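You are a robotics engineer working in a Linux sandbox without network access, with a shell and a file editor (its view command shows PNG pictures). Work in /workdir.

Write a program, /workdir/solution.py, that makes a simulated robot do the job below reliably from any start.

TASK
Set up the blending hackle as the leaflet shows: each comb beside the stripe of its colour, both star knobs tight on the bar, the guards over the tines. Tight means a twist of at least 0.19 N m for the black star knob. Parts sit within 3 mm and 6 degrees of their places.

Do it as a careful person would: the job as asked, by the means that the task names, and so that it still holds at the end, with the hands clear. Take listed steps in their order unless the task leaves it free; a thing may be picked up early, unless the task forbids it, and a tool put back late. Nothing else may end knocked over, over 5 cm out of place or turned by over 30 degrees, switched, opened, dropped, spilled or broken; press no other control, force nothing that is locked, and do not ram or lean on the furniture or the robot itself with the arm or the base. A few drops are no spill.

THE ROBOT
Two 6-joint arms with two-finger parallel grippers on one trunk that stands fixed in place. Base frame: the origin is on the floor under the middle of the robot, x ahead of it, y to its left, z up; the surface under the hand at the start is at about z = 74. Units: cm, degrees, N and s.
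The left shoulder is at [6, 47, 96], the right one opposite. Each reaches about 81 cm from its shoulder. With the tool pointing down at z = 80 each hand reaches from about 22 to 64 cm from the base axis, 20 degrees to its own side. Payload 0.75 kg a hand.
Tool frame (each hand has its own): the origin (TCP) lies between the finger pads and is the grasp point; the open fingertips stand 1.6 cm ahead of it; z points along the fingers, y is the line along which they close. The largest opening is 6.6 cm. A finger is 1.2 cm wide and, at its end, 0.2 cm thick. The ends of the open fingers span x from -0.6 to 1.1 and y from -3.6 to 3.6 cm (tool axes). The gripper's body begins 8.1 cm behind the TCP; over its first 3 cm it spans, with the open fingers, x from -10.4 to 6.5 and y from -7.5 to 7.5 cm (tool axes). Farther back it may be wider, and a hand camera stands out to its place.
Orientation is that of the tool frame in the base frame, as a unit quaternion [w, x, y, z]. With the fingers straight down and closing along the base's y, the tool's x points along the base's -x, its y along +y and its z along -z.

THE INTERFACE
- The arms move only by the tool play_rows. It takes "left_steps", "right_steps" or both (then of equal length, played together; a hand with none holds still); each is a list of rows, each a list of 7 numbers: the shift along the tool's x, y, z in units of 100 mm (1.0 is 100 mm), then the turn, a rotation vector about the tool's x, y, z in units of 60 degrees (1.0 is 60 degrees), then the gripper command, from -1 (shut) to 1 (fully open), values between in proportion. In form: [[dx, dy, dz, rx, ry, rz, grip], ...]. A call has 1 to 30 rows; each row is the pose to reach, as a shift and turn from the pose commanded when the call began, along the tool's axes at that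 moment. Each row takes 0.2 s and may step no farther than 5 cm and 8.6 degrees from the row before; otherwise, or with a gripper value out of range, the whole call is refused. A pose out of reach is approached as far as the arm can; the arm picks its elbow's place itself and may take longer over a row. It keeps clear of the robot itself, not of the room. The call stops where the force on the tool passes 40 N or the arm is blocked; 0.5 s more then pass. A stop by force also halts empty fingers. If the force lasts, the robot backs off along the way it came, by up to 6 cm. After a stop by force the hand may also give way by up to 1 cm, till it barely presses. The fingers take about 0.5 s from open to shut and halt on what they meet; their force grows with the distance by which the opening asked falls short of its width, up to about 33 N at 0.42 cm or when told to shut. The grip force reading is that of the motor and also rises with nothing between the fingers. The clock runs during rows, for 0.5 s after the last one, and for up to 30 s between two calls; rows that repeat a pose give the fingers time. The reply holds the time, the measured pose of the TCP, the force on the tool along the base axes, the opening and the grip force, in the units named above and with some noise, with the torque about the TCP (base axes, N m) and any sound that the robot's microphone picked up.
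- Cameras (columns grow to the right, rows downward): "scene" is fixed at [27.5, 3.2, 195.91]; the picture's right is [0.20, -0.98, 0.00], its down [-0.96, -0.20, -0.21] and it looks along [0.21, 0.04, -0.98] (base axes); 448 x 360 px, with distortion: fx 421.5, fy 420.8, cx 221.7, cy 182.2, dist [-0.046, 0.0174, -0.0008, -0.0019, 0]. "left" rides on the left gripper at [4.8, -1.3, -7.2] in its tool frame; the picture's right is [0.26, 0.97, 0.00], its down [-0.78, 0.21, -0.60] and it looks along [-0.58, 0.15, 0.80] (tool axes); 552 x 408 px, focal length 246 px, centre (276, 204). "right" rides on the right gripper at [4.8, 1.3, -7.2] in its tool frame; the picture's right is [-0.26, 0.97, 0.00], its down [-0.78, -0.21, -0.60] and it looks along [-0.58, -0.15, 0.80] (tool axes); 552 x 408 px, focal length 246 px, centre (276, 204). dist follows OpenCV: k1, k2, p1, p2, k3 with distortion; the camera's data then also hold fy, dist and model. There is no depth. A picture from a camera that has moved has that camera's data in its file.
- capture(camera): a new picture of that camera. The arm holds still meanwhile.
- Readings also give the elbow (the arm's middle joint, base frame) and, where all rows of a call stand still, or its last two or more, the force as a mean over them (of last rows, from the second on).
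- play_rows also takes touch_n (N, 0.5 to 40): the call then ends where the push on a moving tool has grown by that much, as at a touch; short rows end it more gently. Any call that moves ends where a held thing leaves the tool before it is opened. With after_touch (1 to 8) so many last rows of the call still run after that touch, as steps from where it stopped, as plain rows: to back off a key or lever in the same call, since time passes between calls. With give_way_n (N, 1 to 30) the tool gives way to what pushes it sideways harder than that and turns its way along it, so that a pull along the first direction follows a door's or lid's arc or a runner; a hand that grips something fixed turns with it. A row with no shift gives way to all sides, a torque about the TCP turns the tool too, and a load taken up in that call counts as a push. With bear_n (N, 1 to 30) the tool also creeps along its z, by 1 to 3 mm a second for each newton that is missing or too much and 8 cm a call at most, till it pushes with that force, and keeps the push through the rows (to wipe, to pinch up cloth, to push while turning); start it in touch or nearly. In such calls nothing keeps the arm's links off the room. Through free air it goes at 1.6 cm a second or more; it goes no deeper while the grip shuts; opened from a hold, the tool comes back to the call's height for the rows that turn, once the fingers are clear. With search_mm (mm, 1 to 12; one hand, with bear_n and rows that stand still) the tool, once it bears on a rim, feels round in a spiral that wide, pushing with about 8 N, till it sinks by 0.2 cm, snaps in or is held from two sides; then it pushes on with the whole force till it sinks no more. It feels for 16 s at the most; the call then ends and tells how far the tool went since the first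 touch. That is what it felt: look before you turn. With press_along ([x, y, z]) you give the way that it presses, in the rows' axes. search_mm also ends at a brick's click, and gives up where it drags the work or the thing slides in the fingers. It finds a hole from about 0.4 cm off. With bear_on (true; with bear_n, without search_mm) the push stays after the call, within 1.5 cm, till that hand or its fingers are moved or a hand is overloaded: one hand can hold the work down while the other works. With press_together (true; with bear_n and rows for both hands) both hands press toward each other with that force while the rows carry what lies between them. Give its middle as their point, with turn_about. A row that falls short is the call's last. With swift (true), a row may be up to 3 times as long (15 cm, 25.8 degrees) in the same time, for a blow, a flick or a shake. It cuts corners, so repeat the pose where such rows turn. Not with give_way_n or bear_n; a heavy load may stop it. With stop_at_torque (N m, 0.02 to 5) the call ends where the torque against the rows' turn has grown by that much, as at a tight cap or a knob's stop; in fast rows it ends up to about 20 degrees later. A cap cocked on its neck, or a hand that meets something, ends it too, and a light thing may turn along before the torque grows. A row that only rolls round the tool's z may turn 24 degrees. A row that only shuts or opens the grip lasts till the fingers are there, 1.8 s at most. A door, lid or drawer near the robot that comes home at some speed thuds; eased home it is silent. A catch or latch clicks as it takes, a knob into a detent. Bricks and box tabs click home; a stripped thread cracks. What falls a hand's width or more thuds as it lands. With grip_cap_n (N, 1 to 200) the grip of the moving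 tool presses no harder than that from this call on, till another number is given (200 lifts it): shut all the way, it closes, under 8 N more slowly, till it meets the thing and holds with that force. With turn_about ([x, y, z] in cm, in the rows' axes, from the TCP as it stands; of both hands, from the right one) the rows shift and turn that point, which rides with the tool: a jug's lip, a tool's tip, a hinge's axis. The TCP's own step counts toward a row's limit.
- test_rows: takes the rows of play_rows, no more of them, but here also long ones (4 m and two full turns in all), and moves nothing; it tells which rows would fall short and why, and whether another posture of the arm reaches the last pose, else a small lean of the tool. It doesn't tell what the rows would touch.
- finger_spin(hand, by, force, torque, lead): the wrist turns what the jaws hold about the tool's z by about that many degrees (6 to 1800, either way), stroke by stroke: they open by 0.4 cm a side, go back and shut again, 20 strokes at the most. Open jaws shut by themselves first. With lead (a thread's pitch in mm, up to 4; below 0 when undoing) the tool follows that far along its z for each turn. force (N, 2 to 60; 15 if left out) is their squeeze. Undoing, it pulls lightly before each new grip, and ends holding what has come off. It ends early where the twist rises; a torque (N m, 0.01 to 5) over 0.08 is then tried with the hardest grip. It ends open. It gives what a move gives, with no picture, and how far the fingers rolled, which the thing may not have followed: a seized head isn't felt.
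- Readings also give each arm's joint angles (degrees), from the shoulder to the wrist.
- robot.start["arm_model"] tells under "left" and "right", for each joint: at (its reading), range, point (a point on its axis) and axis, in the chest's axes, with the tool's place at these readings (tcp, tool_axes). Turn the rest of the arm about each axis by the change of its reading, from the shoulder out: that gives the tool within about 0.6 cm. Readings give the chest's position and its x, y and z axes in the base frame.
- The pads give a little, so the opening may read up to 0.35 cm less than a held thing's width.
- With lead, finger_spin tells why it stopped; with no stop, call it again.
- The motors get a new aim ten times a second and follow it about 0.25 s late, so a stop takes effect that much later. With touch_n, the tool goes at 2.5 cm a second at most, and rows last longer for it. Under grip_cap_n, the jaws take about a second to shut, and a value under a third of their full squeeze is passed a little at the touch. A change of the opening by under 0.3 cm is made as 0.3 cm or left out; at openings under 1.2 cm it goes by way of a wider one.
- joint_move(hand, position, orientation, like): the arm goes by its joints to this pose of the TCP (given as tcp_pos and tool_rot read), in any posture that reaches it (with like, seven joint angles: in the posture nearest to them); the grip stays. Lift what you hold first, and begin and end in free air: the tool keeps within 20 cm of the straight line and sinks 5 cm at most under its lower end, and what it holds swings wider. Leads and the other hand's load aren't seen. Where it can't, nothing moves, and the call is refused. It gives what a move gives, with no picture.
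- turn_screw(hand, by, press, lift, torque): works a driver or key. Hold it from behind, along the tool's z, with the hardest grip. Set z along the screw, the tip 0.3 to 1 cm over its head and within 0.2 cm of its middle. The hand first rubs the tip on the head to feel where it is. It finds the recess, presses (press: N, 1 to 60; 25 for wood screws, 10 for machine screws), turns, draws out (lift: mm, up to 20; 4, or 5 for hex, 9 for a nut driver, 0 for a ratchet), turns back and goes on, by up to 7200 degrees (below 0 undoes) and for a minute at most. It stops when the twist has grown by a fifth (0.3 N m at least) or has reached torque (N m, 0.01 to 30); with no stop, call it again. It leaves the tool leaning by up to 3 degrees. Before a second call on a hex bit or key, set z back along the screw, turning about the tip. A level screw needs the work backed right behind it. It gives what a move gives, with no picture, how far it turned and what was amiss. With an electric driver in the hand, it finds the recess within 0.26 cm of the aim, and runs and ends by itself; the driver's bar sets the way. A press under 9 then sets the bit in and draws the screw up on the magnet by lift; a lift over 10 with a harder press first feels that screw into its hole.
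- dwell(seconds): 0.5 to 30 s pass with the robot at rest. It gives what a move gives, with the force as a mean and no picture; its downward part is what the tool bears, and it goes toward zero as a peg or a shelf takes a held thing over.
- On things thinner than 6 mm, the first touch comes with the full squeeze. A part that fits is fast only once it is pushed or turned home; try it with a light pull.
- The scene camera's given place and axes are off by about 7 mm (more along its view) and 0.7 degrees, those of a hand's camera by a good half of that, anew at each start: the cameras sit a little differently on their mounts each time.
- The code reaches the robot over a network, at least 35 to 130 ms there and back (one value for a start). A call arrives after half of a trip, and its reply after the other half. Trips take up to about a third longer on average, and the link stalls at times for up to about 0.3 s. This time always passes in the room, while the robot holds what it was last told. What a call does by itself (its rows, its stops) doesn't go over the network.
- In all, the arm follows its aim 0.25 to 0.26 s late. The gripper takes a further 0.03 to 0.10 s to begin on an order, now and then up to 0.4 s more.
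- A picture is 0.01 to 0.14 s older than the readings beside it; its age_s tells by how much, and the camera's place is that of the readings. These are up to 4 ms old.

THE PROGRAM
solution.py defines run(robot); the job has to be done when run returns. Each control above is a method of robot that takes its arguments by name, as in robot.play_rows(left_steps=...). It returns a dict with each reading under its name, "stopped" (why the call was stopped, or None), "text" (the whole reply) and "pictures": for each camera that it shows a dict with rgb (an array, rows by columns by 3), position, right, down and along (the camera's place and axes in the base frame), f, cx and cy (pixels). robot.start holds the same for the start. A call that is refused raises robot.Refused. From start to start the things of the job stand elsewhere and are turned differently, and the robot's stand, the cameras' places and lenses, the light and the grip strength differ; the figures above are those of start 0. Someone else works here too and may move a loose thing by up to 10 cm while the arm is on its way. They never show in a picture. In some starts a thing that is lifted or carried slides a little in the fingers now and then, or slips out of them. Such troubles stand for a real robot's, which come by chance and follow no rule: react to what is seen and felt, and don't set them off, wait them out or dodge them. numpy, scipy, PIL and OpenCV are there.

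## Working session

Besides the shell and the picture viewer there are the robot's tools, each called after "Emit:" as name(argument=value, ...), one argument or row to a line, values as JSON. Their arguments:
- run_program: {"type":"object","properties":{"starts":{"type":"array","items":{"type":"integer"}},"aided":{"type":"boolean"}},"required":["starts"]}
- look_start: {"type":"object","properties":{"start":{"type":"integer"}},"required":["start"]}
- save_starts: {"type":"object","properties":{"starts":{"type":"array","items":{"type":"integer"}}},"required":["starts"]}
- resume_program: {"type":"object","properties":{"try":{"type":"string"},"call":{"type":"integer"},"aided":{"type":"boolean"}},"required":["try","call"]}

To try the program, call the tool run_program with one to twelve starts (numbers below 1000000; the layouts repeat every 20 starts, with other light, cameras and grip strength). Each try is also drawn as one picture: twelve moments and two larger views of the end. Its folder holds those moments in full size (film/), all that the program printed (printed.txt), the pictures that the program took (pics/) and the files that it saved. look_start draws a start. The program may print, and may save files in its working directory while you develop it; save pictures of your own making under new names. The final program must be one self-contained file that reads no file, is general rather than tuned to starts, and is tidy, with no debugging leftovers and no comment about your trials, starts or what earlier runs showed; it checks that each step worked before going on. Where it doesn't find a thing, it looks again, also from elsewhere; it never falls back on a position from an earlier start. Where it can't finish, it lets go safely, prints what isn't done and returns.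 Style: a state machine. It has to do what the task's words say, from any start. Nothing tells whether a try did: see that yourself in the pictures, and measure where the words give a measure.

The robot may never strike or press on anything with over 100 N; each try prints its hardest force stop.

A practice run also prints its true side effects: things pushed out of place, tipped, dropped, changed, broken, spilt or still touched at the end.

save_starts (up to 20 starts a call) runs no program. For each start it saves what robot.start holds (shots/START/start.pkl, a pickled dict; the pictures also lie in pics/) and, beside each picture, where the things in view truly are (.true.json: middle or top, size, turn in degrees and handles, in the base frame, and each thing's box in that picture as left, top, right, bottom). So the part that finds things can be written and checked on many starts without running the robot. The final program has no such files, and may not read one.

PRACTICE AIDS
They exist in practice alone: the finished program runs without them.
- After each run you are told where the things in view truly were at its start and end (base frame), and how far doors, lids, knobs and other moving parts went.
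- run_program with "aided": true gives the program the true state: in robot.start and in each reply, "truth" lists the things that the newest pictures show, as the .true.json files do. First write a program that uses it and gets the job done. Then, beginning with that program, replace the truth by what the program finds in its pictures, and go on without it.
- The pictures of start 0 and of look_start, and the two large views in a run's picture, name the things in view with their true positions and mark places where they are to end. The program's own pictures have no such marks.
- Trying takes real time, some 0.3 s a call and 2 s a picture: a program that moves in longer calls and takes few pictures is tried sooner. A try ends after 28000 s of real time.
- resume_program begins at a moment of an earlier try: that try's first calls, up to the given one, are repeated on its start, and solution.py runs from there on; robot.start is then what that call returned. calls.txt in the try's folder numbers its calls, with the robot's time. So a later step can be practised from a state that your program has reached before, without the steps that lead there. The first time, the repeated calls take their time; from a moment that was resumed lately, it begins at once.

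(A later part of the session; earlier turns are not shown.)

```bash
cd /workdir && cat dev/drop.sh dev/ex17.py dev/dl.sh dev/hooks.py tmp/f8.py tmp/f5.py; cat dev/g.py; ls runs | tail -8
```

```text
#!/bin/bash
# drop.sh DROPS LOW HIGH SEED [RUN CALL]
cd /workdir; ./build.sh dev "STOP = lambda j, s: j.setbacks > 6; DROPS = $1; FRACTION = ($2, $3); SEED = $4" && cat dev/ex17.py >> solution.py && python dev/res.py ${5:-033_start312} ${6:-679} >> solution.py

# ---- drops a guard on purpose, to practise the recovery
import random as _random
def TRUTH(j, tag):
    rep = j.robot.capture(camera='scene')
    T = rep.get('truth') or []
    if isinstance(T, dict): T = T.get('things', T)
    LOG('TRUTH', tag, '#%d' % j.robot.n, [(t['name'][:6], t['centre'], t['yaw'], t['tilt']) for t in T if 'guard' in t['name']])
_approach, _survey = Job.approach, Job.survey
DROPPED = 0
def _approach2(j, seat, rim, berth=0.0):
    global DROPPED
    arm = j.holders()[0]
    if arm.part.kind is not GUARD or DROPPED >= DROPS:
        return _approach(j, seat, rim, berth)
    rng = _random.Random(int(j.block[0, 3] * 10) * 1000 + 50 * SEED + DROPPED); DROPPED += 1
    f = rng.uniform(*FRACTION)
    goal = j.raised(arm, j.block @ seat @ inverse(arm.hold))
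    start = hand_pose((j.front + 16, 36 * arm.side, 90), 0, 12)
    j.travel({arm: j.raised(arm, moved(start, difference(start, goal) * f))})
    LOG('DROP', DROPPED, 'at', _P(arm.pose @ arm.hold), 'after setbacks', j.setbacks)
    arm.opening = 2.6
    arm.go(shift(0, -4 * arm.side, 0) @ arm.pose, speed=2.0, may_stop=True)
    grip([arm], 0); j.setbacks = -1
    raise Trouble('dropped on purpose')
def _survey2(j):
    r = _survey(j); TRUTH(j, DROPPED); return r
Job.approach, Job.survey = _approach2, _survey2
#!/bin/bash
grep -E "^(DROP|TRUTH|!!!|=== (GUARD|INSP)|REFUSED|Trace|[A-Za-z]*Error)|STOP|ROLL|MEET|support 0\.[6-9]|support 1|  sight|CONFIRM guard True" /workdir/runs/$1/log.txt | sed -E 's/ guesses.*//' | uniq | cut -c1-${2:-170}

# ---- dev hooks
import pickle as _pickle, time as _time, traceback as _tb, sys as _sys, copyreg as _cr
np.set_printoptions(linewidth=220, suppress=True, precision=2)
_logf = None
_T0 = _time.time()
VIEWS = []; FITS = []
STOP = globals().get('STOP')
def LOG(*a):
    global _logf
    if _logf is None: _logf = open(globals().get('LOGNAME', 'log.txt'), 'w')
    print(*a, file=_logf, flush=True)
class Recorder:
    def __init__(s, robot):
        s._r = robot; s.start = robot.start; s.Refused = robot.Refused; s.n = 0
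        s._f = open('replies.pkl', 'wb') if getattr(robot, 'replay', False) is not True else None
        s._dump(('start', {}, dict(robot.start)))
    def _dump(s, x):
        if s._f: _pickle.dump(x, s._f); s._f.flush()
    def __getattr__(s, k):
        def call(**kw):
            try: rep = getattr(s._r, k)(**kw)
            except s.Refused as e:
                s._dump((k, kw, str(e))); LOG('REFUSED', k, e); raise
            s.n += 1; s._dump((k, kw, dict(rep)))
            if k not in ('play_rows', 'capture') or rep.get('stopped'): LOG('#%d' % s.n, 'STOP', k, {a: b for a, b in kw.items() if 'steps' not in a}, rep['text'].split('\n')[0][:300])
            if 'sound' in rep['text'] or 'heard' in rep['text']: LOG('#%d' % s.n, 'SOUND', [l for l in rep['text'].split('\n') if 'sound' in l or 'heard' in l])
            return rep
        return call
_drive, _view, _grip, _fit = drive, Arm.view, grip, fit_pose
def drive(paths, free=True, **o):
    r = _drive(paths, free, **o)
    for s, path in paths.items():
        want = s.pose_at(path[-1])
        LOG('    #%d t%.0f' % (s.robot.n, s.reply['clock']), s.name[0], 'rows', len(path), 'tip', s.tips, 'miss', s.tips - (want @ TIPS)[:3, 3], 'lean %.0f' % (180 - tilt_of(s.pose)), 'w', s.width, 'F', s.reply[s.name + '_contact_force'], '' if free else 'push %s twist %.2f' % (s.push(), s.twist()))
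    return r
def _view2(s, picture=None):
    v = _view(s, picture); v.n = s.robot.n; v.width = s.width
    if getattr(s.robot._r, 'replay', False) is True: VIEWS.append(v)
    if 'JOB' in globals() and globals().get('VIEWFILE', s.robot._f):
        import zlib
        fr = _sys._getframe(1); chain = []; loc = {}
        while fr:
            chain.append(fr.f_code.co_name)
            for k in ('seat', 'rim', 'rest'):
                if k in fr.f_locals: loc.setdefault(k, fr.f_locals[k])
            for k in ('part', 'knob'):
                if isinstance(fr.f_locals.get(k), Part): loc.setdefault('part', id(fr.f_locals[k]))
            fr = fr.f_back
        with open(globals().get('VIEWFILE', 'views.pkl'), 'ab') as f: _pickle.dump((v.n, s.name, [c for c in chain if c not in ('outer', '<dictcomp>')][:4], loc, zlib.compress(_pickle.dumps(_state(JOB)))), f)
    return v
def fit_pose(views, model, pose, sigma, reaches=(6, 4, 3, 2, 1.5), screens=(), prior=None, contrast=5.0):
    f = _fit(views, model, pose, sigma, reaches, screens, prior, contrast); f.views, f.model, f.screens, f.guess = views, model, screens, pose
    return f
def grip(arms, opening):
    _grip(arms, opening)
    for s in arms: LOG('    #%d grip' % s.robot.n, s.name[0], '%.1f' % opening, '->', s.width, s.reply[s.name + '_grip_force'])
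Arm.view = _view2
def _P(p): return '%s yaw %.0f tilt %.0f' % (p[:3, 3], yaw_of(p), tilt_of(p))
def _watch(cls, name, tell):
    """logs a method's local variables when it ends"""
    inner = getattr(cls, name)
    def outer(*a, **k):
        got = {}
        def prof(fr, ev, arg):
            if ev == 'return' and fr.f_code is inner.__code__: got.update(fr.f_locals)
        def tr(fr, ev, arg):
            if fr.f_code is inner.__code__:
                fr.f_trace_lines = False
                def loc(fr, ev, arg):
                    if ev == 'return': got.update(fr.f_locals)
                    return loc
                _sys.settrace(lambda *x: None); return loc
        old = _sys.gettrace(); _sys.settrace(tr); r = None
        try:
            r = inner(*a, **k); return r
        finally:
            _sys.settrace(old)
            try:
                L = type('L', (), got); f = got.get('fit'); v = got.get('view')
                if f is not None and v is not None and VIEWS: FITS.append((name, v, f))
                LOG('  ' + name, '#%d%s' % (v.n, v.arm.name[0]) if v is not None else '', 'share %.2f n %d' % (f.share, f.count) if f is not None else '', tell(L, r))
            except Exception as e: LOG('  ' + name, 'log failed', repr(e))
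    setattr(cls, name, outer)
_watch(Room, 'see_block', lambda L, r: 'NONE' if r is None else '%s surprise %.0f resid %s' % (_P(L.self.block), L.self.calibration.surprise, difference(L.self.block, L.seen)))
_watch(Room, 'see_tray', lambda L, r: _P(L.fit.pose) + ' surprise %.0f' % getattr(L.self.calibration, 'surprise', -1))
_watch(Room, 'spot', lambda L, r: L.kind.name + ' edge %.1f ' % L.self.edge + ''.join('\n      %s %.2f %d' % (_P(f.pose), f.share, f.count) for f in L.fits) + '\n      -> %d' % len(r))
_watch(Room, 'spot_fallen', lambda L, r: ''.join('\n      %s %s support %.2f' % (f.kind.name, _P(f.pose), s) for s, f in L.scores) + ' guesses %s' % [(*q[:2, 3].round().tolist(), round(yaw_of(q))) for q in L.guesses] + '\n      -> %d' % len(r))
_watch(Hands, 'roll_over', lambda L, r: 'ROLL angle %d form %s seen %s off %s' % (L.angle, L.form.name, L.fit.kind.name, difference(L.pose, L.fit.pose)))
_watch(Hands, 'meeting', lambda L, r: 'MEET %s ease %.1f' % (_P(L.best), L.ease(L.best)))
_watch(Hands, 'sight', lambda L, r: '%s %s off %s' % (L.fit.kind.name, _P(L.fit.pose), difference(L.part.pose, L.fit.pose)))
_watch(Hands, 'see_held', lambda L, r: '%s moved %s' % (L.kind.name, difference(L.arm.taken, L.arm.hold)))
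_watch(Hands, 'aim', lambda L, r: 'MISS %s' % (' '.join(str(L.self.miss(*x)) for x in r.items()) + (' split %.2f' % np.ptp(list(L.misses.values()))) * (len(r) > 1) if r else None))
_watch(Hands, 'centre', lambda L, r: 'CENTRE %d %s' % (L._, ' '.join(str(L.self.miss(*x)) for x in L.goals.items())))
_watch(Hands, 'lower', lambda L, r: 'LOWER %s attempt %d %s' % (L.self.holders()[0].part.kind.name, L.attempt, ' '.join(str(L.self.miss(*x)) for x in L.goals.items())))
_watch(Hands, 'seated', lambda L, r: 'CONFIRM %s %s shares %s views %d %s' % (L.kind.name, r is not None, np.array(L.shares), len(L.views), difference(L.view.block @ L.seat, L.fit.pose)))
_watch(KnobKind, 'fit_seated', lambda L, r: 'KNOB %.2f %d z %.2f' % (r.share, r.count, r.pose[2, 3] - 80.6))
_watch(GuardKind, 'follow', lambda L, r: 'FOLLOW roll %.1f moved %s tips %s' % (np.degrees(L.pose[2, 1]), difference(L.pose, L.fit.pose), apply(inverse(GUARD.plumb(L.fit.pose)), L.view.arm.tips)))
_watch(Job, 'adjust', lambda L, r: 'ADJUST way %d leads %s now x %.2f roll %.1f' % (L.way, np.array(list(L.guard.leads.values())), L.guard.pose[0, 3], np.degrees(GUARD.facing(L.self.block @ L.guard.pose, L.arm)[2, 1])))
_watch(Job, 'tighten', lambda L, r: 'TIGHT height %.2f' % L.height)
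_watch(Arm, 'feel', lambda L, r: 'FEEL %s %s' % (L.self.tips, L.self.reply['text'].split('\n')[-1][:300]))
_watch(Job, 'pull', lambda L, r: 'PULL %s lean %d gone %.1f' % (np.array([L.side, L.end, L.heading, L.length]), L.lean, getattr(L, 'gone', -1)))
_watch(Job, 'askew', lambda L, r: 'ASKEW %d %s' % (len(r), [(p.pose[:2, 3], round(float(np.degrees(p.pose[1, 2])), 1), p.tries) for p in L.self.fitted if p.kind is GUARD]) if any(p.kind is GUARD for p in L.self.fitted) else '')
_watch(Tow, 'plan', lambda L, r: 'fault %.1f %s' % r)
for _n, _t in globals().get('WATCH', {}).items(): _watch(*_n, _t)
_step = Job.step
class _Pick(_pickle.Pickler):
    def persistent_id(s, o):
        if isinstance(o, Recorder): return 'robot'
        if isinstance(o, Kind): return o.name
        if isinstance(o, type) and o.__name__ in ('Job', 'Arm', 'Part', 'Calibration'): return 'class ' + o.__name__
def _state(j):
    """plain data of a job"""
    parts = {id(p): p for p in j.loose + j.fitted + [a.part for a in j.arms if a.part]}
    def enc(o):
        if isinstance(o, Part): return ('part', id(o))
        if isinstance(o, Kind): return ('kind', o.name)
        if isinstance(o, list): return [enc(x) for x in o]
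        return o
    d = lambda o, skip: {k: enc(v) for k, v in vars(o).items() if k not in skip}
    return dict(job=d(j, ('arms', 'left', 'right', 'robot', 'calibration')), arms=[d(a, ('robot', 'reply')) for a in j.arms],
                cal=d(j.calibration, ('arms',)), parts={k: d(p, ()) for k, p in parts.items()})
def _restore(j, st):
    kinds = {f.name: f for k in SEATS for f in k.forms}; parts = {k: Part.__new__(Part) for k in st['parts']}
    def dec(o):
        if isinstance(o, tuple) and len(o) == 2 and isinstance(o[0], str) and o[0] == 'part': return parts[o[1]]
        if isinstance(o, tuple) and len(o) == 2 and isinstance(o[0], str) and o[0] == 'kind': return kinds[o[1]]
        if isinstance(o, list): return [dec(x) for x in o]
        return o
    for p in parts.values(): Part.__init__(p, None, None)
    for o, d in [(j, st['job']), (j.calibration, st['cal']), *zip(j.arms, st['arms']), *((parts[k], d) for k, d in st['parts'].items())]:
        vars(o).update({k: dec(v) for k, v in d.items()})
    return parts
def _step2(s, state):
    LOG('=== %s #%d t%.0f real %.0f' % (state.name, s.robot.n, max(a.reply['clock'] for a in s.arms), _time.time() - _T0))
    if s.robot._f and state is not State.CHOOSE:
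        with open('states.pkl', 'ab') as f: _pickle.dump((s.robot.n, state.name, _state(s)), f)
    if STOP and STOP(s, state): return State.END
    return _step(s, state)
Job.step = _step2
_print = print
def print(*a, **k):
    if 'file' not in k: LOG('!!!', *a)
    _print(*a, **k)
def run(robot):
    global JOB
    r = Recorder(robot)
    try:
        JOB = Job(r)
        if 'RESUME' in globals():
            import base64
            n, name, st = _pickle.loads(base64.b64decode(RESUME)); _restore(JOB, st); r.n = n; state = State[name]
            r.start = dict(r.start, pictures={h: robot.capture(camera=h)['pictures'][h] for h in ('left', 'right')})
            while state is not State.END: state = JOB.step(state)
        else: JOB.run()
    except Exception as e:
        if type(e).__name__ == 'EndOfReplay': raise
        LOG(_tb.format_exc()); print('EXC', repr(e))
    LOG('real time %.0f' % (_time.time() - _T0))
import sys; sys.path.insert(0,'/workdir/dev')
from g import *
for j,v,loc in moments(g,'037_start312',lambda n,c:n in (908,946,681,757)):
    p=loc['part']; sc=j.screens([p]); f=GUARD.fit(v,p.pose,WIDEST,sc)
    ys=np.arange(-.9,.91,.1); P=apply(f.pose,np.array([[[x,y,0] for y in ys] for x in np.arange(-6,6.1,.5)]).reshape(-1,3)); c=(v.sample(v.rgb,v.project(P))@GREY); c[~v.shows(P)]=np.nan
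    print(v.n,np.nanmedian(c.reshape(-1,len(ys)),0).round().astype(int))
    xs=np.r_[np.arange(-9.7,-8,.15),np.arange(8.05,9.8,.15)]; P=apply(f.pose,np.c_[xs,0*xs,0*xs]); print('   ',(v.sample(v.rgb,v.project(P))@GREY).round().astype(int))
import sys; sys.path.insert(0,'/workdir/dev')
from g import *
ims=[]; N=[int(a) for a in sys.argv[2:]]
for j,v,loc in moments(g,sys.argv[1],lambda n,c:n in N):
    ims.append(np.clip(v.rgb,0,255).astype('u1')[::-1,::-1][60:,60:500].copy())
sheet(ims,3)
"""from g import * : the present sources and the dev tools"""
import sys; sys.path.insert(0,'/workdir/dev')
from play import *; from tools import *
g=fresh(); globals().update({k:v for k,v in g.items() if k not in('print','run') and not k.startswith('__')})
def runs(pat): return sorted((d.split('/')[-1] for p in pat.split(',') for d in glob.glob('/workdir/runs/'+p)),key=lambda d:(d[:3],int(d.split('start')[1])))
def D(v,items,scale=2,crop=None,gamma=.8): return draw(g,v,items,scale=scale,crop=crop,gamma=gamma)
GREEN,REDC,CYAN=(0,255,0),(255,0,0),(0,255,255)
def rep_iter(run):
    f=open(f'/workdir/runs/{run}/replies.pkl','rb'); n=-1
    while True:
        try: k,kw,rep=pickle.load(f)
        except Exception: break
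        if isinstance(rep,str): continue
        n+=1; yield n,k,kw,rep
033_start313
033_start314
033_start315
033_start317
034_start312
035_start312
036_start312
037_start312
```

```bash
cd /workdir && cat src/20_vision.py; dev/dl.sh 037_start312 200
```

```text
# ------------------------------------------------------------------ pictures and edge fitting

GREY = np.array([0.3, 0.5, 0.2])
# How far, in pixels, the rounds of a fit look for edges.
NEAR, WIDE, WIDEST = (6, 4, 3, 2, 1.5), (12, 9, 6, 4, 3, 2, 1.5), (20, 14, 9, 6, 4, 3, 2, 1.5)


class View:
    """A picture without distortion, its camera's pose and the bodies that may hide things in it."""

    def __init__(self, picture, pose, gains=1.0):
        self.f, self.centre = picture["f"], np.array([picture["cx"], picture["cy"]])
        rgb = np.ascontiguousarray(picture["rgb"])
        if picture.get("dist") is not None:
            lens, ideal = (np.array([[self.f, 0, self.centre[0]], [0, fy, self.centre[1]], [0, 0, 1]])
                           for fy in (picture.get("fy", self.f), self.f))
            rgb = cv2.undistort(rgb, lens, np.array(picture["dist"], float), None, ideal)
        self.rgb = np.minimum(rgb * gains, 255 * np.min(gains)).astype(np.float32)
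        self.size = np.array(rgb.shape[1::-1])
        self.pose = pose
        self.screens = []
        self.shades = {}

    @property
    def eye(self):
        return self.pose[:3, 3]

    def move_to(self, pose):
        change = pose @ inverse(self.pose)
        self.pose, self.screens = pose, [(change @ place, bodies) for place, bodies in self.screens]

    def hide(self, screens):
        self.screens, self.shades = self.screens + screens, {}

    def project(self, points):
        local = apply(inverse(self.pose), points)
        depth = local[..., 2:]
        return np.where(depth > 0.3, self.f * local[..., :2] / np.maximum(depth, 0.3) + self.centre, -1e4)

    def rays(self, pixels):
        pixels = (np.asarray(pixels, float) - self.centre) / self.f
        return np.concatenate([pixels, np.ones_like(pixels[..., :1])], -1) @ self.pose[:3, :3].T

    def on_level(self, pixels, z):
        rays = self.rays(pixels)
        return self.eye + rays * (z - self.eye[2]) / np.minimum(rays[..., 2:], -1e-3)

    def inside(self, pixels, border=3):
        return ((pixels >= border) & (pixels <= self.size - 1 - border)).all(-1)

    def sample(self, image, pixels):
        maps = pixels.astype(np.float32).reshape(len(pixels), -1, 2)
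        values = cv2.remap(image, maps, None, cv2.INTER_LINEAR, borderMode=cv2.BORDER_REPLICATE)
        return values.reshape(pixels.shape[:-1] + image.shape[2:])

    def shows(self, points, screens=()):
        """Which points lie in the picture with no known body before them."""
        shown = self.inside(self.project(points))
        for pose, bodies in [*self.screens, *screens]:
            back = inverse(pose)
            eye, local = apply(back, self.eye), apply(back, points)
            for body in bodies:
                enter, leave = body.pierce(eye, local)
                shown &= ~((enter < leave) & (enter < 0.995) & (leave > 0))
        return shown

    def veil(self, screens):
        """A screen that hides all that is seen against these bodies: they are shrunk towards the eye."""
        return np.eye(4), [Convex(self.eye + (apply(pose, body.corners + 0.12 * np.sign(body.corners - body.corners.mean(0)))
                                              - self.eye) / 10) for pose, bodies in screens for body in bodies]

    def cover(self, screens):
        """A mask of the pixels that these bodies cover."""
        mask = np.zeros(self.rgb.shape[:2], np.uint8)
        for pose, bodies in screens:
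            for body in bodies:
                pixels = self.project(apply(pose, body.corners))
                pixels = pixels[pixels[:, 0] > -1e4]
                if len(pixels) > 2:
                    hull = cv2.convexHull((pixels * 4).round().astype(np.int32))
                    cv2.fillConvexPoly(mask, hull, 1, shift=2)
        return mask > 0

    def shade(self, name):
        """A map from -1 to 1 of how well each pixel has the named colour."""
        if not self.shades:
            logs = np.log(cv2.GaussianBlur(self.rgb, (0, 0), 0.7) + 8)
            warm, green = logs[..., 0] - logs[..., 2], logs[..., 1] - (logs[..., 0] + logs[..., 2]) / 2
            light = np.exp(logs @ GREY.astype(np.float32))
            red = ramp(green, -0.13, -0.27) * ramp(warm, 0.25, 0.45)
            plain = ramp(np.abs(warm), 0.26, 0.14)
            table = plain * ramp(green, 0.035, 0.065)
            self.shades = {"red": red, "blue": ramp(warm, -0.15, -0.4), "wood": ramp(warm, 0.2, 0.38) * (1 - red),
                           "table": table, "grey": plain - table, "black": ramp(light, 135, 95) * plain,
                           "light": ramp(light, 40, 280), "free": ~self.cover(self.screens)}
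        return 2 * self.shades[name].astype(np.float32) - 1


def ramp(values, none, full):
    return np.clip((values - none) / (full - none), 0, 1)


class Plan:
    """A level grid over the table on which pictures are laid out and shapes are looked for."""

    def __init__(self, low, high, cell):
        self.cell = cell
        self.grid = np.stack(np.meshgrid(*(np.arange(a, b, cell) for a, b in zip(low, high)), indexing="ij"), -1)

    def cells(self, x, y):
        return tuple(np.clip((values - low) / self.cell + 0.5, 0, count - 1).astype(int)
                     for values, low, count in zip((x, y), self.grid[0, 0], self.grid.shape))

    def paint(self, layer, points, value):
        """Fills the points' hull, as seen from above."""
        rows, columns = self.cells(points[:, 0], points[:, 1])
        cv2.fillConvexPoly(layer, cv2.convexHull(np.c_[columns, rows].astype(np.int32)), value)

    def layer(self, views, shade, *levels, unseen=0.0):
        """How well the upright column over each cell has the shade, mainly by the nearest views that show it."""
        total, weights = 1e-9 * unseen, 1e-9
        for view in views:
            values = []
            for z in levels:
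                points = np.dstack([self.grid, np.full(self.grid.shape[:2], z)])
                pixels = view.project(points)
                known = view.inside(pixels, 1) & (view.sample(view.shade("free"), pixels) > 0)
                values.append(np.where(known, view.sample(view.shade(shade), pixels), np.nan))
            weight = np.isfinite(values).mean(0) ** 2 * (30 / np.linalg.norm(points - view.eye, axis=2)) ** 5
            total, weights = total + weight * np.nan_to_num(np.fmin.reduce(values)), weights + weight
        return (total / weights).astype(np.float32)

    def search(self, layers, yaws, count=1, gaps=(2.5, 2.5)):
        """The best places (score, x, y, yaw) of a shape: for each layer, rectangles (x, y, length, width, weight).

        They lie at least the gaps apart, along the shape or across it."""
        reach = max(np.hypot(abs(x) + length / 2, abs(y) + width / 2)
                    for _, shape in layers for x, y, length, width, _ in shape)
        steps = np.arange(-int(reach / self.cell) - 1, int(reach / self.cell) + 2) * self.cell
        spots = np.stack(np.meshgrid(steps, steps, indexing="ij"), -1)
        scores = []
        for yaw in yaws:
            u, v = np.moveaxis(spots @ turn(z=yaw)[:2, :2], -1, 0)
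            kernels = [sum(weight * ramp(length / 2 - np.abs(u - x), -self.cell / 2, self.cell / 2)
                           * ramp(width / 2 - np.abs(v - y), -self.cell / 2, self.cell / 2)
                           for x, y, length, width, weight in shape) for _, shape in layers]
            scores.append(sum(cv2.filter2D(layer, -1, kernel, borderType=cv2.BORDER_CONSTANT)
                              for (layer, _), kernel in zip(layers, kernels)) / np.abs(kernels).sum())
        best, which, found = np.max(scores, 0), np.argmax(scores, 0), []
        for _ in range(count):
            cell = np.unravel_index(best.argmax(), best.shape)
            found.append((best[cell], *self.grid[cell], yaws[which[cell]]))
            best[(np.abs((self.grid - self.grid[cell]) @ turn(z=found[-1][3])[:2, :2]) < gaps).all(2)] = -9
        return found


def edge_rows(a, b, outward, colour, eye, signed=True, spacing=0.013):
    """Samples along an edge, evenly spaced as the eye sees it: point, tangent, outward way, colour weights, sign flag.

    The weighted colour falls in the outward way, or, without a sign, just changes."""
    tangent = unit(np.subtract(b, a, dtype=float))
    margin = min(0.12, np.linalg.norm(np.subtract(b, a)) / 4)
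    a, b = a + margin * tangent, b - margin * tangent
    near, far = np.linalg.norm(a - eye), np.linalg.norm(b - eye)
    count = int(np.clip(np.linalg.norm((a - eye) / near - (b - eye) / far) / spacing, 1, 60) + 0.5)
    even = (np.arange(count) + 0.5) / count
    along = even * near / (even * near + (1 - even) * far)
    return np.c_[a + along[:, None] * (b - a), np.tile(np.r_[tangent, outward, colour, signed], (count, 1))]


def rectangle_rows(x, y, z, length, width, colour, eye, sign=1.0):
    corners = np.array([[1, 1, 0], [-1, 1, 0], [-1, -1, 0], [1, -1, 0]]) * [length / 2, width / 2, 0]
    return np.vstack([edge_rows(a + [x, y, z], b + [x, y, z], sign * unit(a + b), colour, eye)
                      for a, b in zip(corners, np.roll(corners, -1, 0))])


def circle_rows(x, radius, colour, eye, signed=True):
    """Samples round a level circle."""
    count = int(np.clip(600 * radius / np.linalg.norm(eye - [x, 0, 0]), 4, 24))
    outward = ring(1.0, 0.0, count)
    return np.c_[outward * radius + [x, 0, 0], np.cross([0, 0, 1], outward), outward,
                 np.tile(np.r_[colour, signed], (count, 1))]


def outline_rows(bodies, eye, colour, signed=True, rounding=0.0, spacing=0.013):
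    """Samples along the silhouette of a union of convex bodies with rounded edges."""
    found = [np.zeros((0, 13))]
    for body in bodies:
        for a, b, first, second in body.edges:
            if (first @ (eye - a) > 0) == (second @ (eye - a) > 0):
                continue
            outward = unit(np.cross(b - a, a - eye))
            outward *= np.sign(outward @ (first + second))
            rows = edge_rows(a, b, outward, colour, eye, signed, spacing)
            for other in bodies:
                if other is not body:
                    enter, leave = other.pierce(eye, rows[:, :3] + 0.03 * outward)
                    rows = rows[enter > leave]
            rows[:, :3] += rounding * outward
            found.append(rows)
    return np.vstack(found)


def crease_rows(bodies, eye, colour, signed=False):
    """Samples along the visible edges between two visible faces; the upper face is the inner side."""
    found = [np.zeros((0, 13))]
    for body in bodies:
        for a, b, first, second in body.edges:
            if min(first @ unit(eye - a), second @ unit(eye - a)) < 0.12:
                continue
            outward = (second - first) * (1 if first[2] > second[2] else -1)
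            rows = edge_rows(a, b, unit(outward), colour, eye, signed)
            for other in bodies:
                if other is not body:
                    enter, leave = other.pierce(eye, rows[:, :3] + 0.02 * (first + second))
                    rows = rows[(enter > leave) | (enter > 1)]
            found.append(rows)
    return np.vstack(found)


def match_edges(view, pose, rows, reach, contrast):
    """For each sample: its pixel, its normal in the picture, how far along that the edge lies, and if one does."""
    points = apply(pose, rows[:, :3])
    pixels = view.project(points)
    tangent = unit(view.project(points + 0.01 * rows[:, 3:6] @ pose[:3, :3].T) - pixels)
    normal = tangent[:, ::-1] * [-1, 1]
    outward = view.project(points + 0.01 * rows[:, 6:9] @ pose[:3, :3].T) - pixels
    normal *= np.where((outward * normal).sum(1) < 0, -1, 1)[:, None]
    steps = np.arange(-reach - 1.0, reach + 1.01, 0.5)
    line = pixels[:, None] + steps[:, None] * normal[:, None]
    colours = sum(view.sample(view.rgb, line + side * tangent[:, None]) for side in (-1, 0, 1)) / 3
    fall = colours[:, :-2] - colours[:, 2:]
    slope = np.where(rows[:, 12:] > 0, (fall * rows[:, None, 9:12]).sum(2), 0.6 * np.linalg.norm(fall, axis=2))
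    middle, steps = slope[:, 1:-1], steps[2:-2]
    peaks = (middle >= slope[:, :-2]) & (middle > slope[:, 2:]) & (middle > contrast)
    score = peaks * np.sqrt(np.abs(middle)) * np.exp(-0.5 * (steps / (0.7 * reach + 0.5)) ** 2)
    best, each = score.argmax(1), np.arange(len(rows))
    before, peak, after = (slope[each, best + k] for k in range(3))
    offset = steps[best] + 0.25 * (before - after) / np.minimum(before - 2 * peak + after, -1e-6)
    return pixels, normal, offset, peaks[each, best]


class Fit:
    """A fitted pose, how many edge samples agree with it, how many were expected, and its covariance."""

    def __init__(self, pose, count, expected, covariance):
        self.pose, self.count, self.expected, self.covariance = pose, count, expected, covariance
        self.share = count / max(expected, 1)

    def worth(self):
        return self.count * self.share ** 2


def fit_pose(views, model, pose, sigma, reaches=NEAR, screens=(), prior=None, contrast=5.0):
    """Moves the pose till the model's edges lie on those of the views.

    model(eye) gives the edge samples; sigma tells how far the pose may stray from the prior, in its own axes."""
    prior = pose if prior is None else prior
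    stiffness = 1 / np.asarray(sigma, float) ** 2
    for reach in reaches:
        slopes, offsets, expected = [np.zeros((0, 6))], [np.zeros(0)], 0
        for view in views:
            rows = model(apply(inverse(pose), view.eye))
            rows = rows[view.shows(apply(pose, rows[:, :3]), screens)]
            if len(rows) == 0:
                continue
            pixels, normal, offset, found = match_edges(view, pose, rows, reach, contrast)
            change = [view.project(apply(moved(pose, 1e-3 * step), rows[:, :3])) - pixels for step in np.eye(6)]
            slopes.append(np.einsum("knd,nd->nk", 1e3 * np.array(change), normal)[found])
            offsets.append(offset[found])
            expected += len(rows)
        slopes, offsets = np.vstack(slopes), np.concatenate(offsets)
        step, strayed = np.zeros(6), difference(prior, pose)
        for scale in np.geomspace(reach, max(reach / 5, 0.35), 5):
            weight = 2 / (1 + ((offsets - slopes @ step) / scale) ** 2) ** 2 / max(scale, 1.0) ** 2
            information = slopes.T @ (slopes * weight[:, None]) + np.diag(stiffness)
            step = np.linalg.solve(information, slopes.T @ (weight * offsets) - stiffness * strayed)
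        pose = moved(pose, step)
    count = int((np.abs(offsets - slopes @ step) < 0.8).sum())
    return Fit(pose, count, expected, np.linalg.inv(information))


def best_fit(views, model, guesses, sigma, reaches, screens=(), enough=0.85):
    """The best of the fits from several first guesses."""
    fits = []
    for guess in guesses:
        fits.append(fit_pose(views, model, guess, sigma, reaches, screens))
        if fits[-1].share > enough and fits[-1].count > 15:
            break
    return max(fits, key=Fit.worth)
=== GUARD #679 t1256 real 1
  sight #681r share 0.99 n 151 guard [ 43.76 -41.6   77.81] yaw 175 tilt 0 off [ 0.04 -0.04  0.16  0.28 -0.31 -0.03]
DROP 1 at [ 44.41 -35.81  92.14] yaw -180 tilt 5 after setbacks 0
!!! guard: dropped on purpose
TRUTH 1 #717 [('tine g', [47.5, -31.2, 76.6], -2.0, 0), ('tine g', [45.3, -35.8, 76.6], 0.0, 0)]
=== GUARD #717 t1307 real 37
  sight #719r share 0.92 n 141 guard [ 44.68 -35.7   77.74] yaw -0 tilt 0 off [ 0.07 -0.05 -0.16  0.09 -0.04 -0.18]
DROP 2 at [ 43.01 -23.98  91.32] yaw 24 tilt 0 after setbacks 0
!!! guard: dropped on purpose
      guard on its side [ 40.06 -18.85  75.43] yaw 16 tilt 5 support 0.97
      guard on its side [ 40.06 -18.85  75.43] yaw 16 tilt 5 support 0.98
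      upturned guard [50.44 41.45 75.12] yaw 0 tilt 2 support 0.63
      guard on its side [29.8  40.11 88.96] yaw 91 tilt 9 support 0.62
TRUTH 2 #755 [('tine g', [47.5, -31.2, 76.6], -2.0, 0), ('tine g', [40.7, -18.9, 74.8], 16.0, 90)]
=== GUARD #755 t1360 real 203
  sight #757r share 0.96 n 147 guard [ 46.83 -31.12  77.69] yaw 178 tilt 1 off [ 0.04  0.09  0.04 -0.59  0.25 -0.01]
DROP 3 at [ 42.85 -23.4   91.27] yaw -154 tilt 0 after setbacks 0
!!! guard: dropped on purpose
TRUTH 3 #793 [('tine g', [42.3, -15.9, 75.3], 17.0, 180), ('tine g', [40.8, -19.2, 74.8], 17.0, 90)]
=== GUARD #793 t1442 real 243
  sight #795r share 1.00 n 157 guard on its side [ 40.15 -19.14  75.51] yaw 17 tilt 0 off [0. 0. 0. 0. 0. 0.]
!!! guard: the guard lies otherwise than it seemed
=== GUARD #795 t1448 real 249
  sight #797r share 1.00 n 162 guard on its side [ 40.14 -19.13  75.49] yaw 17 tilt 1 off [-0.01  0.01 -0.02  0.16 -0.05 -0.04]
#799 STOP play_rows {} clock: 1455.8
!!! guard: the right arm was stopped: stopped in row 6 (right hand): the force on the tool passed its limit at 40 N (the readings are from after the stop); the commanded pose is now the measured one
      guard on its side [ 40.12 -19.14  75.63] yaw 17 tilt 11 support 0.86
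      guard on its side [ 40.13 -19.1   75.47] yaw 17 tilt 5 support 1.00
      guard on its side [ 40.12 -19.1   75.47] yaw 17 tilt 5 support 1.00
      guard on its side [ 40.13 -19.1   75.47] yaw 17 tilt 5 support 1.00
TRUTH 3 #825 [('tine g', [42.3, -15.8, 75.3], 17.0, 180), ('tine g', [40.8, -19.2, 74.8], 17.0, 90)]
=== GUARD #825 t1489 real 383
  sight #827r share 1.00 n 161 guard on its side [ 40.14 -19.14  75.51] yaw 17 tilt 1 off [ 0.   -0.04  0.05 -3.71  0.08  0.08]
#829 STOP play_rows {} clock: 1525.7
!!! guard: the right arm was stopped: stopped in row 6 (right hand): the force on the tool passed its limit at 47 N (the readings are from after the stop); the commanded pose is now the measured one
TRUTH 3 #855 [('tine g', [42.7, -15.5, 75.3], 17.0, 180), ('tine g', [40.8, -19.2, 74.8], 17.0, 90)]
=== GUARD #855 t1560 real 413
  sight #857r share 1.00 n 162 guard on its side [ 40.13 -19.16  75.53] yaw 17 tilt 0 off [0. 0. 0. 0. 0. 0.]
!!! guard: the guard lies otherwise than it seemed
=== GUARD #857 t1566 real 418
  sight #859r share 0.99 n 160 guard on its side [ 40.14 -19.16  75.48] yaw 17 tilt 0 off [ 0.01  0.   -0.05 -0.45  0.15 -0.01]
  meeting   MEET [35.15 12.   92.8 ] yaw 90 tilt 58 ease 19.1
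  roll_over #869l share 0.97 n 127 ROLL angle 90 form guard seen guard off [-0.09 -0.09 -0.06  0.74  0.04 -0.55]
DROP 4 at [42.73 17.15 91.22] yaw 131 tilt 7 after setbacks 4
!!! guard: dropped on purpose
      guard [41.81 14.27 77.16] yaw 173 tilt 22 support 0.96
      guard [41.81 14.27 77.15] yaw 173 tilt 22 support 0.96
TRUTH 4 #906 [('tine g', [42.7, -15.8, 75.3], 15.0, 180), ('tine g', [42.5, 14.6, 76.0], 173.0, 24)]
=== GUARD #906 t1643 real 632
  sight #908r share 1.00 n 118 guard [ 42.16 -15.69  76.35] yaw 15 tilt 1 off [ 0.06  0.11 -0.4  -0.07 -0.77 -0.45]
DROP 5 at [ 39.8  -17.15  90.99] yaw 38 tilt 4 after setbacks 0
!!! guard: dropped on purpose
TRUTH 5 #944 [('tine g', [40.1, -17.4, 75.3], 38.0, 180), ('tine g', [42.5, 14.6, 76.0], 173.0, 24)]
=== GUARD #944 t1724 real 672
  sight #946r share 0.93 n 133 guard [ 40.27 -16.82  75.99] yaw 38 tilt 1 off [ 1.12 -0.04 -1.01 -0.42 -0.34  0.18]
DROP 6 at [ 41.18 -18.63  91.29] yaw 35 tilt 0 after setbacks 0
!!! guard: dropped on purpose
      guard on its side [ 41.04 -17.74  75.44] yaw 25 tilt 9 support 0.98
TRUTH 6 #982 [('tine g', [41.6, -17.9, 74.8], 25.0, 90), ('tine g', [42.5, 14.6, 76.0], 173.0, 24)]
=== GUARD #982 t1778 real 866
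  sight #984r share 0.96 n 155 guard on its side [ 41.   -17.84  75.51] yaw 25 tilt 4 off [-0.08 -0.07  0.08 -5.24 -0.06  0.11]
  meeting   MEET [35.14 12.   92.8 ] yaw 90 tilt 58 ease 19.0
  roll_over #994l share 0.98 n 127 ROLL angle 90 form guard seen guard off [-0.09 -0.09 -0.11 -1.49  0.3  -0.15]
DROP 7 at [44.71 30.   91.72] yaw 165 tilt 10 after setbacks 0
!!! guard: dropped on purpose
      guard [41.81 14.28 77.14] yaw 173 tilt 22 support 0.94
TRUTH 7 #1031 [('tine g', [45.4, 29.4, 75.9], 168.0, 0), ('tine g', [42.5, 14.6, 76.0], 173.0, 24)]
=== GUARD #1031 t1884 real 1093
  sight #1034l share 0.89 n 132 guard [44.63 29.52 77.  ] yaw 168 tilt 0 off [ 0.05  0.01 -0.04  0.46  0.06 -0.03]
#1040 STOP play_rows {} clock: 1938.0
!!! guard: the left arm was stopped: stopped in row 4 (left hand): the held thing left the tool; the commanded pose is now the measured one
TRUTH 7 #1068 [('tine g', [43.9, 29.8, 75.9], 167.0, 0), ('tine g', [42.5, 14.6, 76.0], 173.0, 24)]
=== GUARD #1068 t1974 real 1154
  sight #1071l share 1.00 n 145 guard [43.18 29.91 76.95] yaw 167 tilt 0 off [-0.02  0.02 -0.   -0.16  0.06 -0.28]
  seated #1094l share 0.99 n 149 CONFIRM guard True shares [0.99] views 1 [-0.    0.01 -0.03 -3.25  0.19  0.2 ]
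=== GUARD #1094 t2007 real 1191
  sight #1096l share 0.96 n 147 guard [41.86 14.27 77.  ] yaw 173 tilt 24 off [ -0.05  -0.03  -0.09 -23.42  -2.49  -0.75]
!!! guard: the fingers can't get at the guard
=== GUARD #1096 t2012 real 1205
!!! guard: the fingers can't get at the guard
  seated #1115r share 0.99 n 152 CONFIRM guard True shares [0.99] views 1 [-0.11 -0.03 -0.05  2.94  0.14  0.34]
TRUTH 7 #1120 [('tine g', [37.5, -1.6, 85.0], 72.0, 4), ('tine g', [42.5, 14.6, 76.0], 173.0, 24)]
=== GUARD #1120 t2055 real 1241
  sight #1123l share 0.96 n 149 guard [41.82 14.27 77.05] yaw 173 tilt 23 off [  0.02  -0.02  -0.02 -23.11  -2.64  -0.78]
!!! guard: the fingers can't get at the guard
=== GUARD #1123 t2064 real 1257
!!! guard: the fingers can't get at the guard
  seated #1142r share 0.97 n 150 CONFIRM guard True shares [0.97] views 1 [-0.11 -0.03 -0.06  3.33  0.16  0.31]
TRUTH 7 #1147 [('tine g', [37.5, -1.6, 85.0], 72.0, 4), ('tine g', [42.5, 14.6, 76.0], 173.0, 24)]
=== GUARD #1147 t2107 real 1293
  sight #1150l share 0.95 n 146 guard [41.83 14.26 76.99] yaw 173 tilt 24 off [  0.    -0.01  -0.03 -23.47  -2.54  -0.8 ]
!!! guard: the fingers can't get at the guard
=== GUARD #1150 t2116 real 1309
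!!! guard: the fingers can't get at the guard
```

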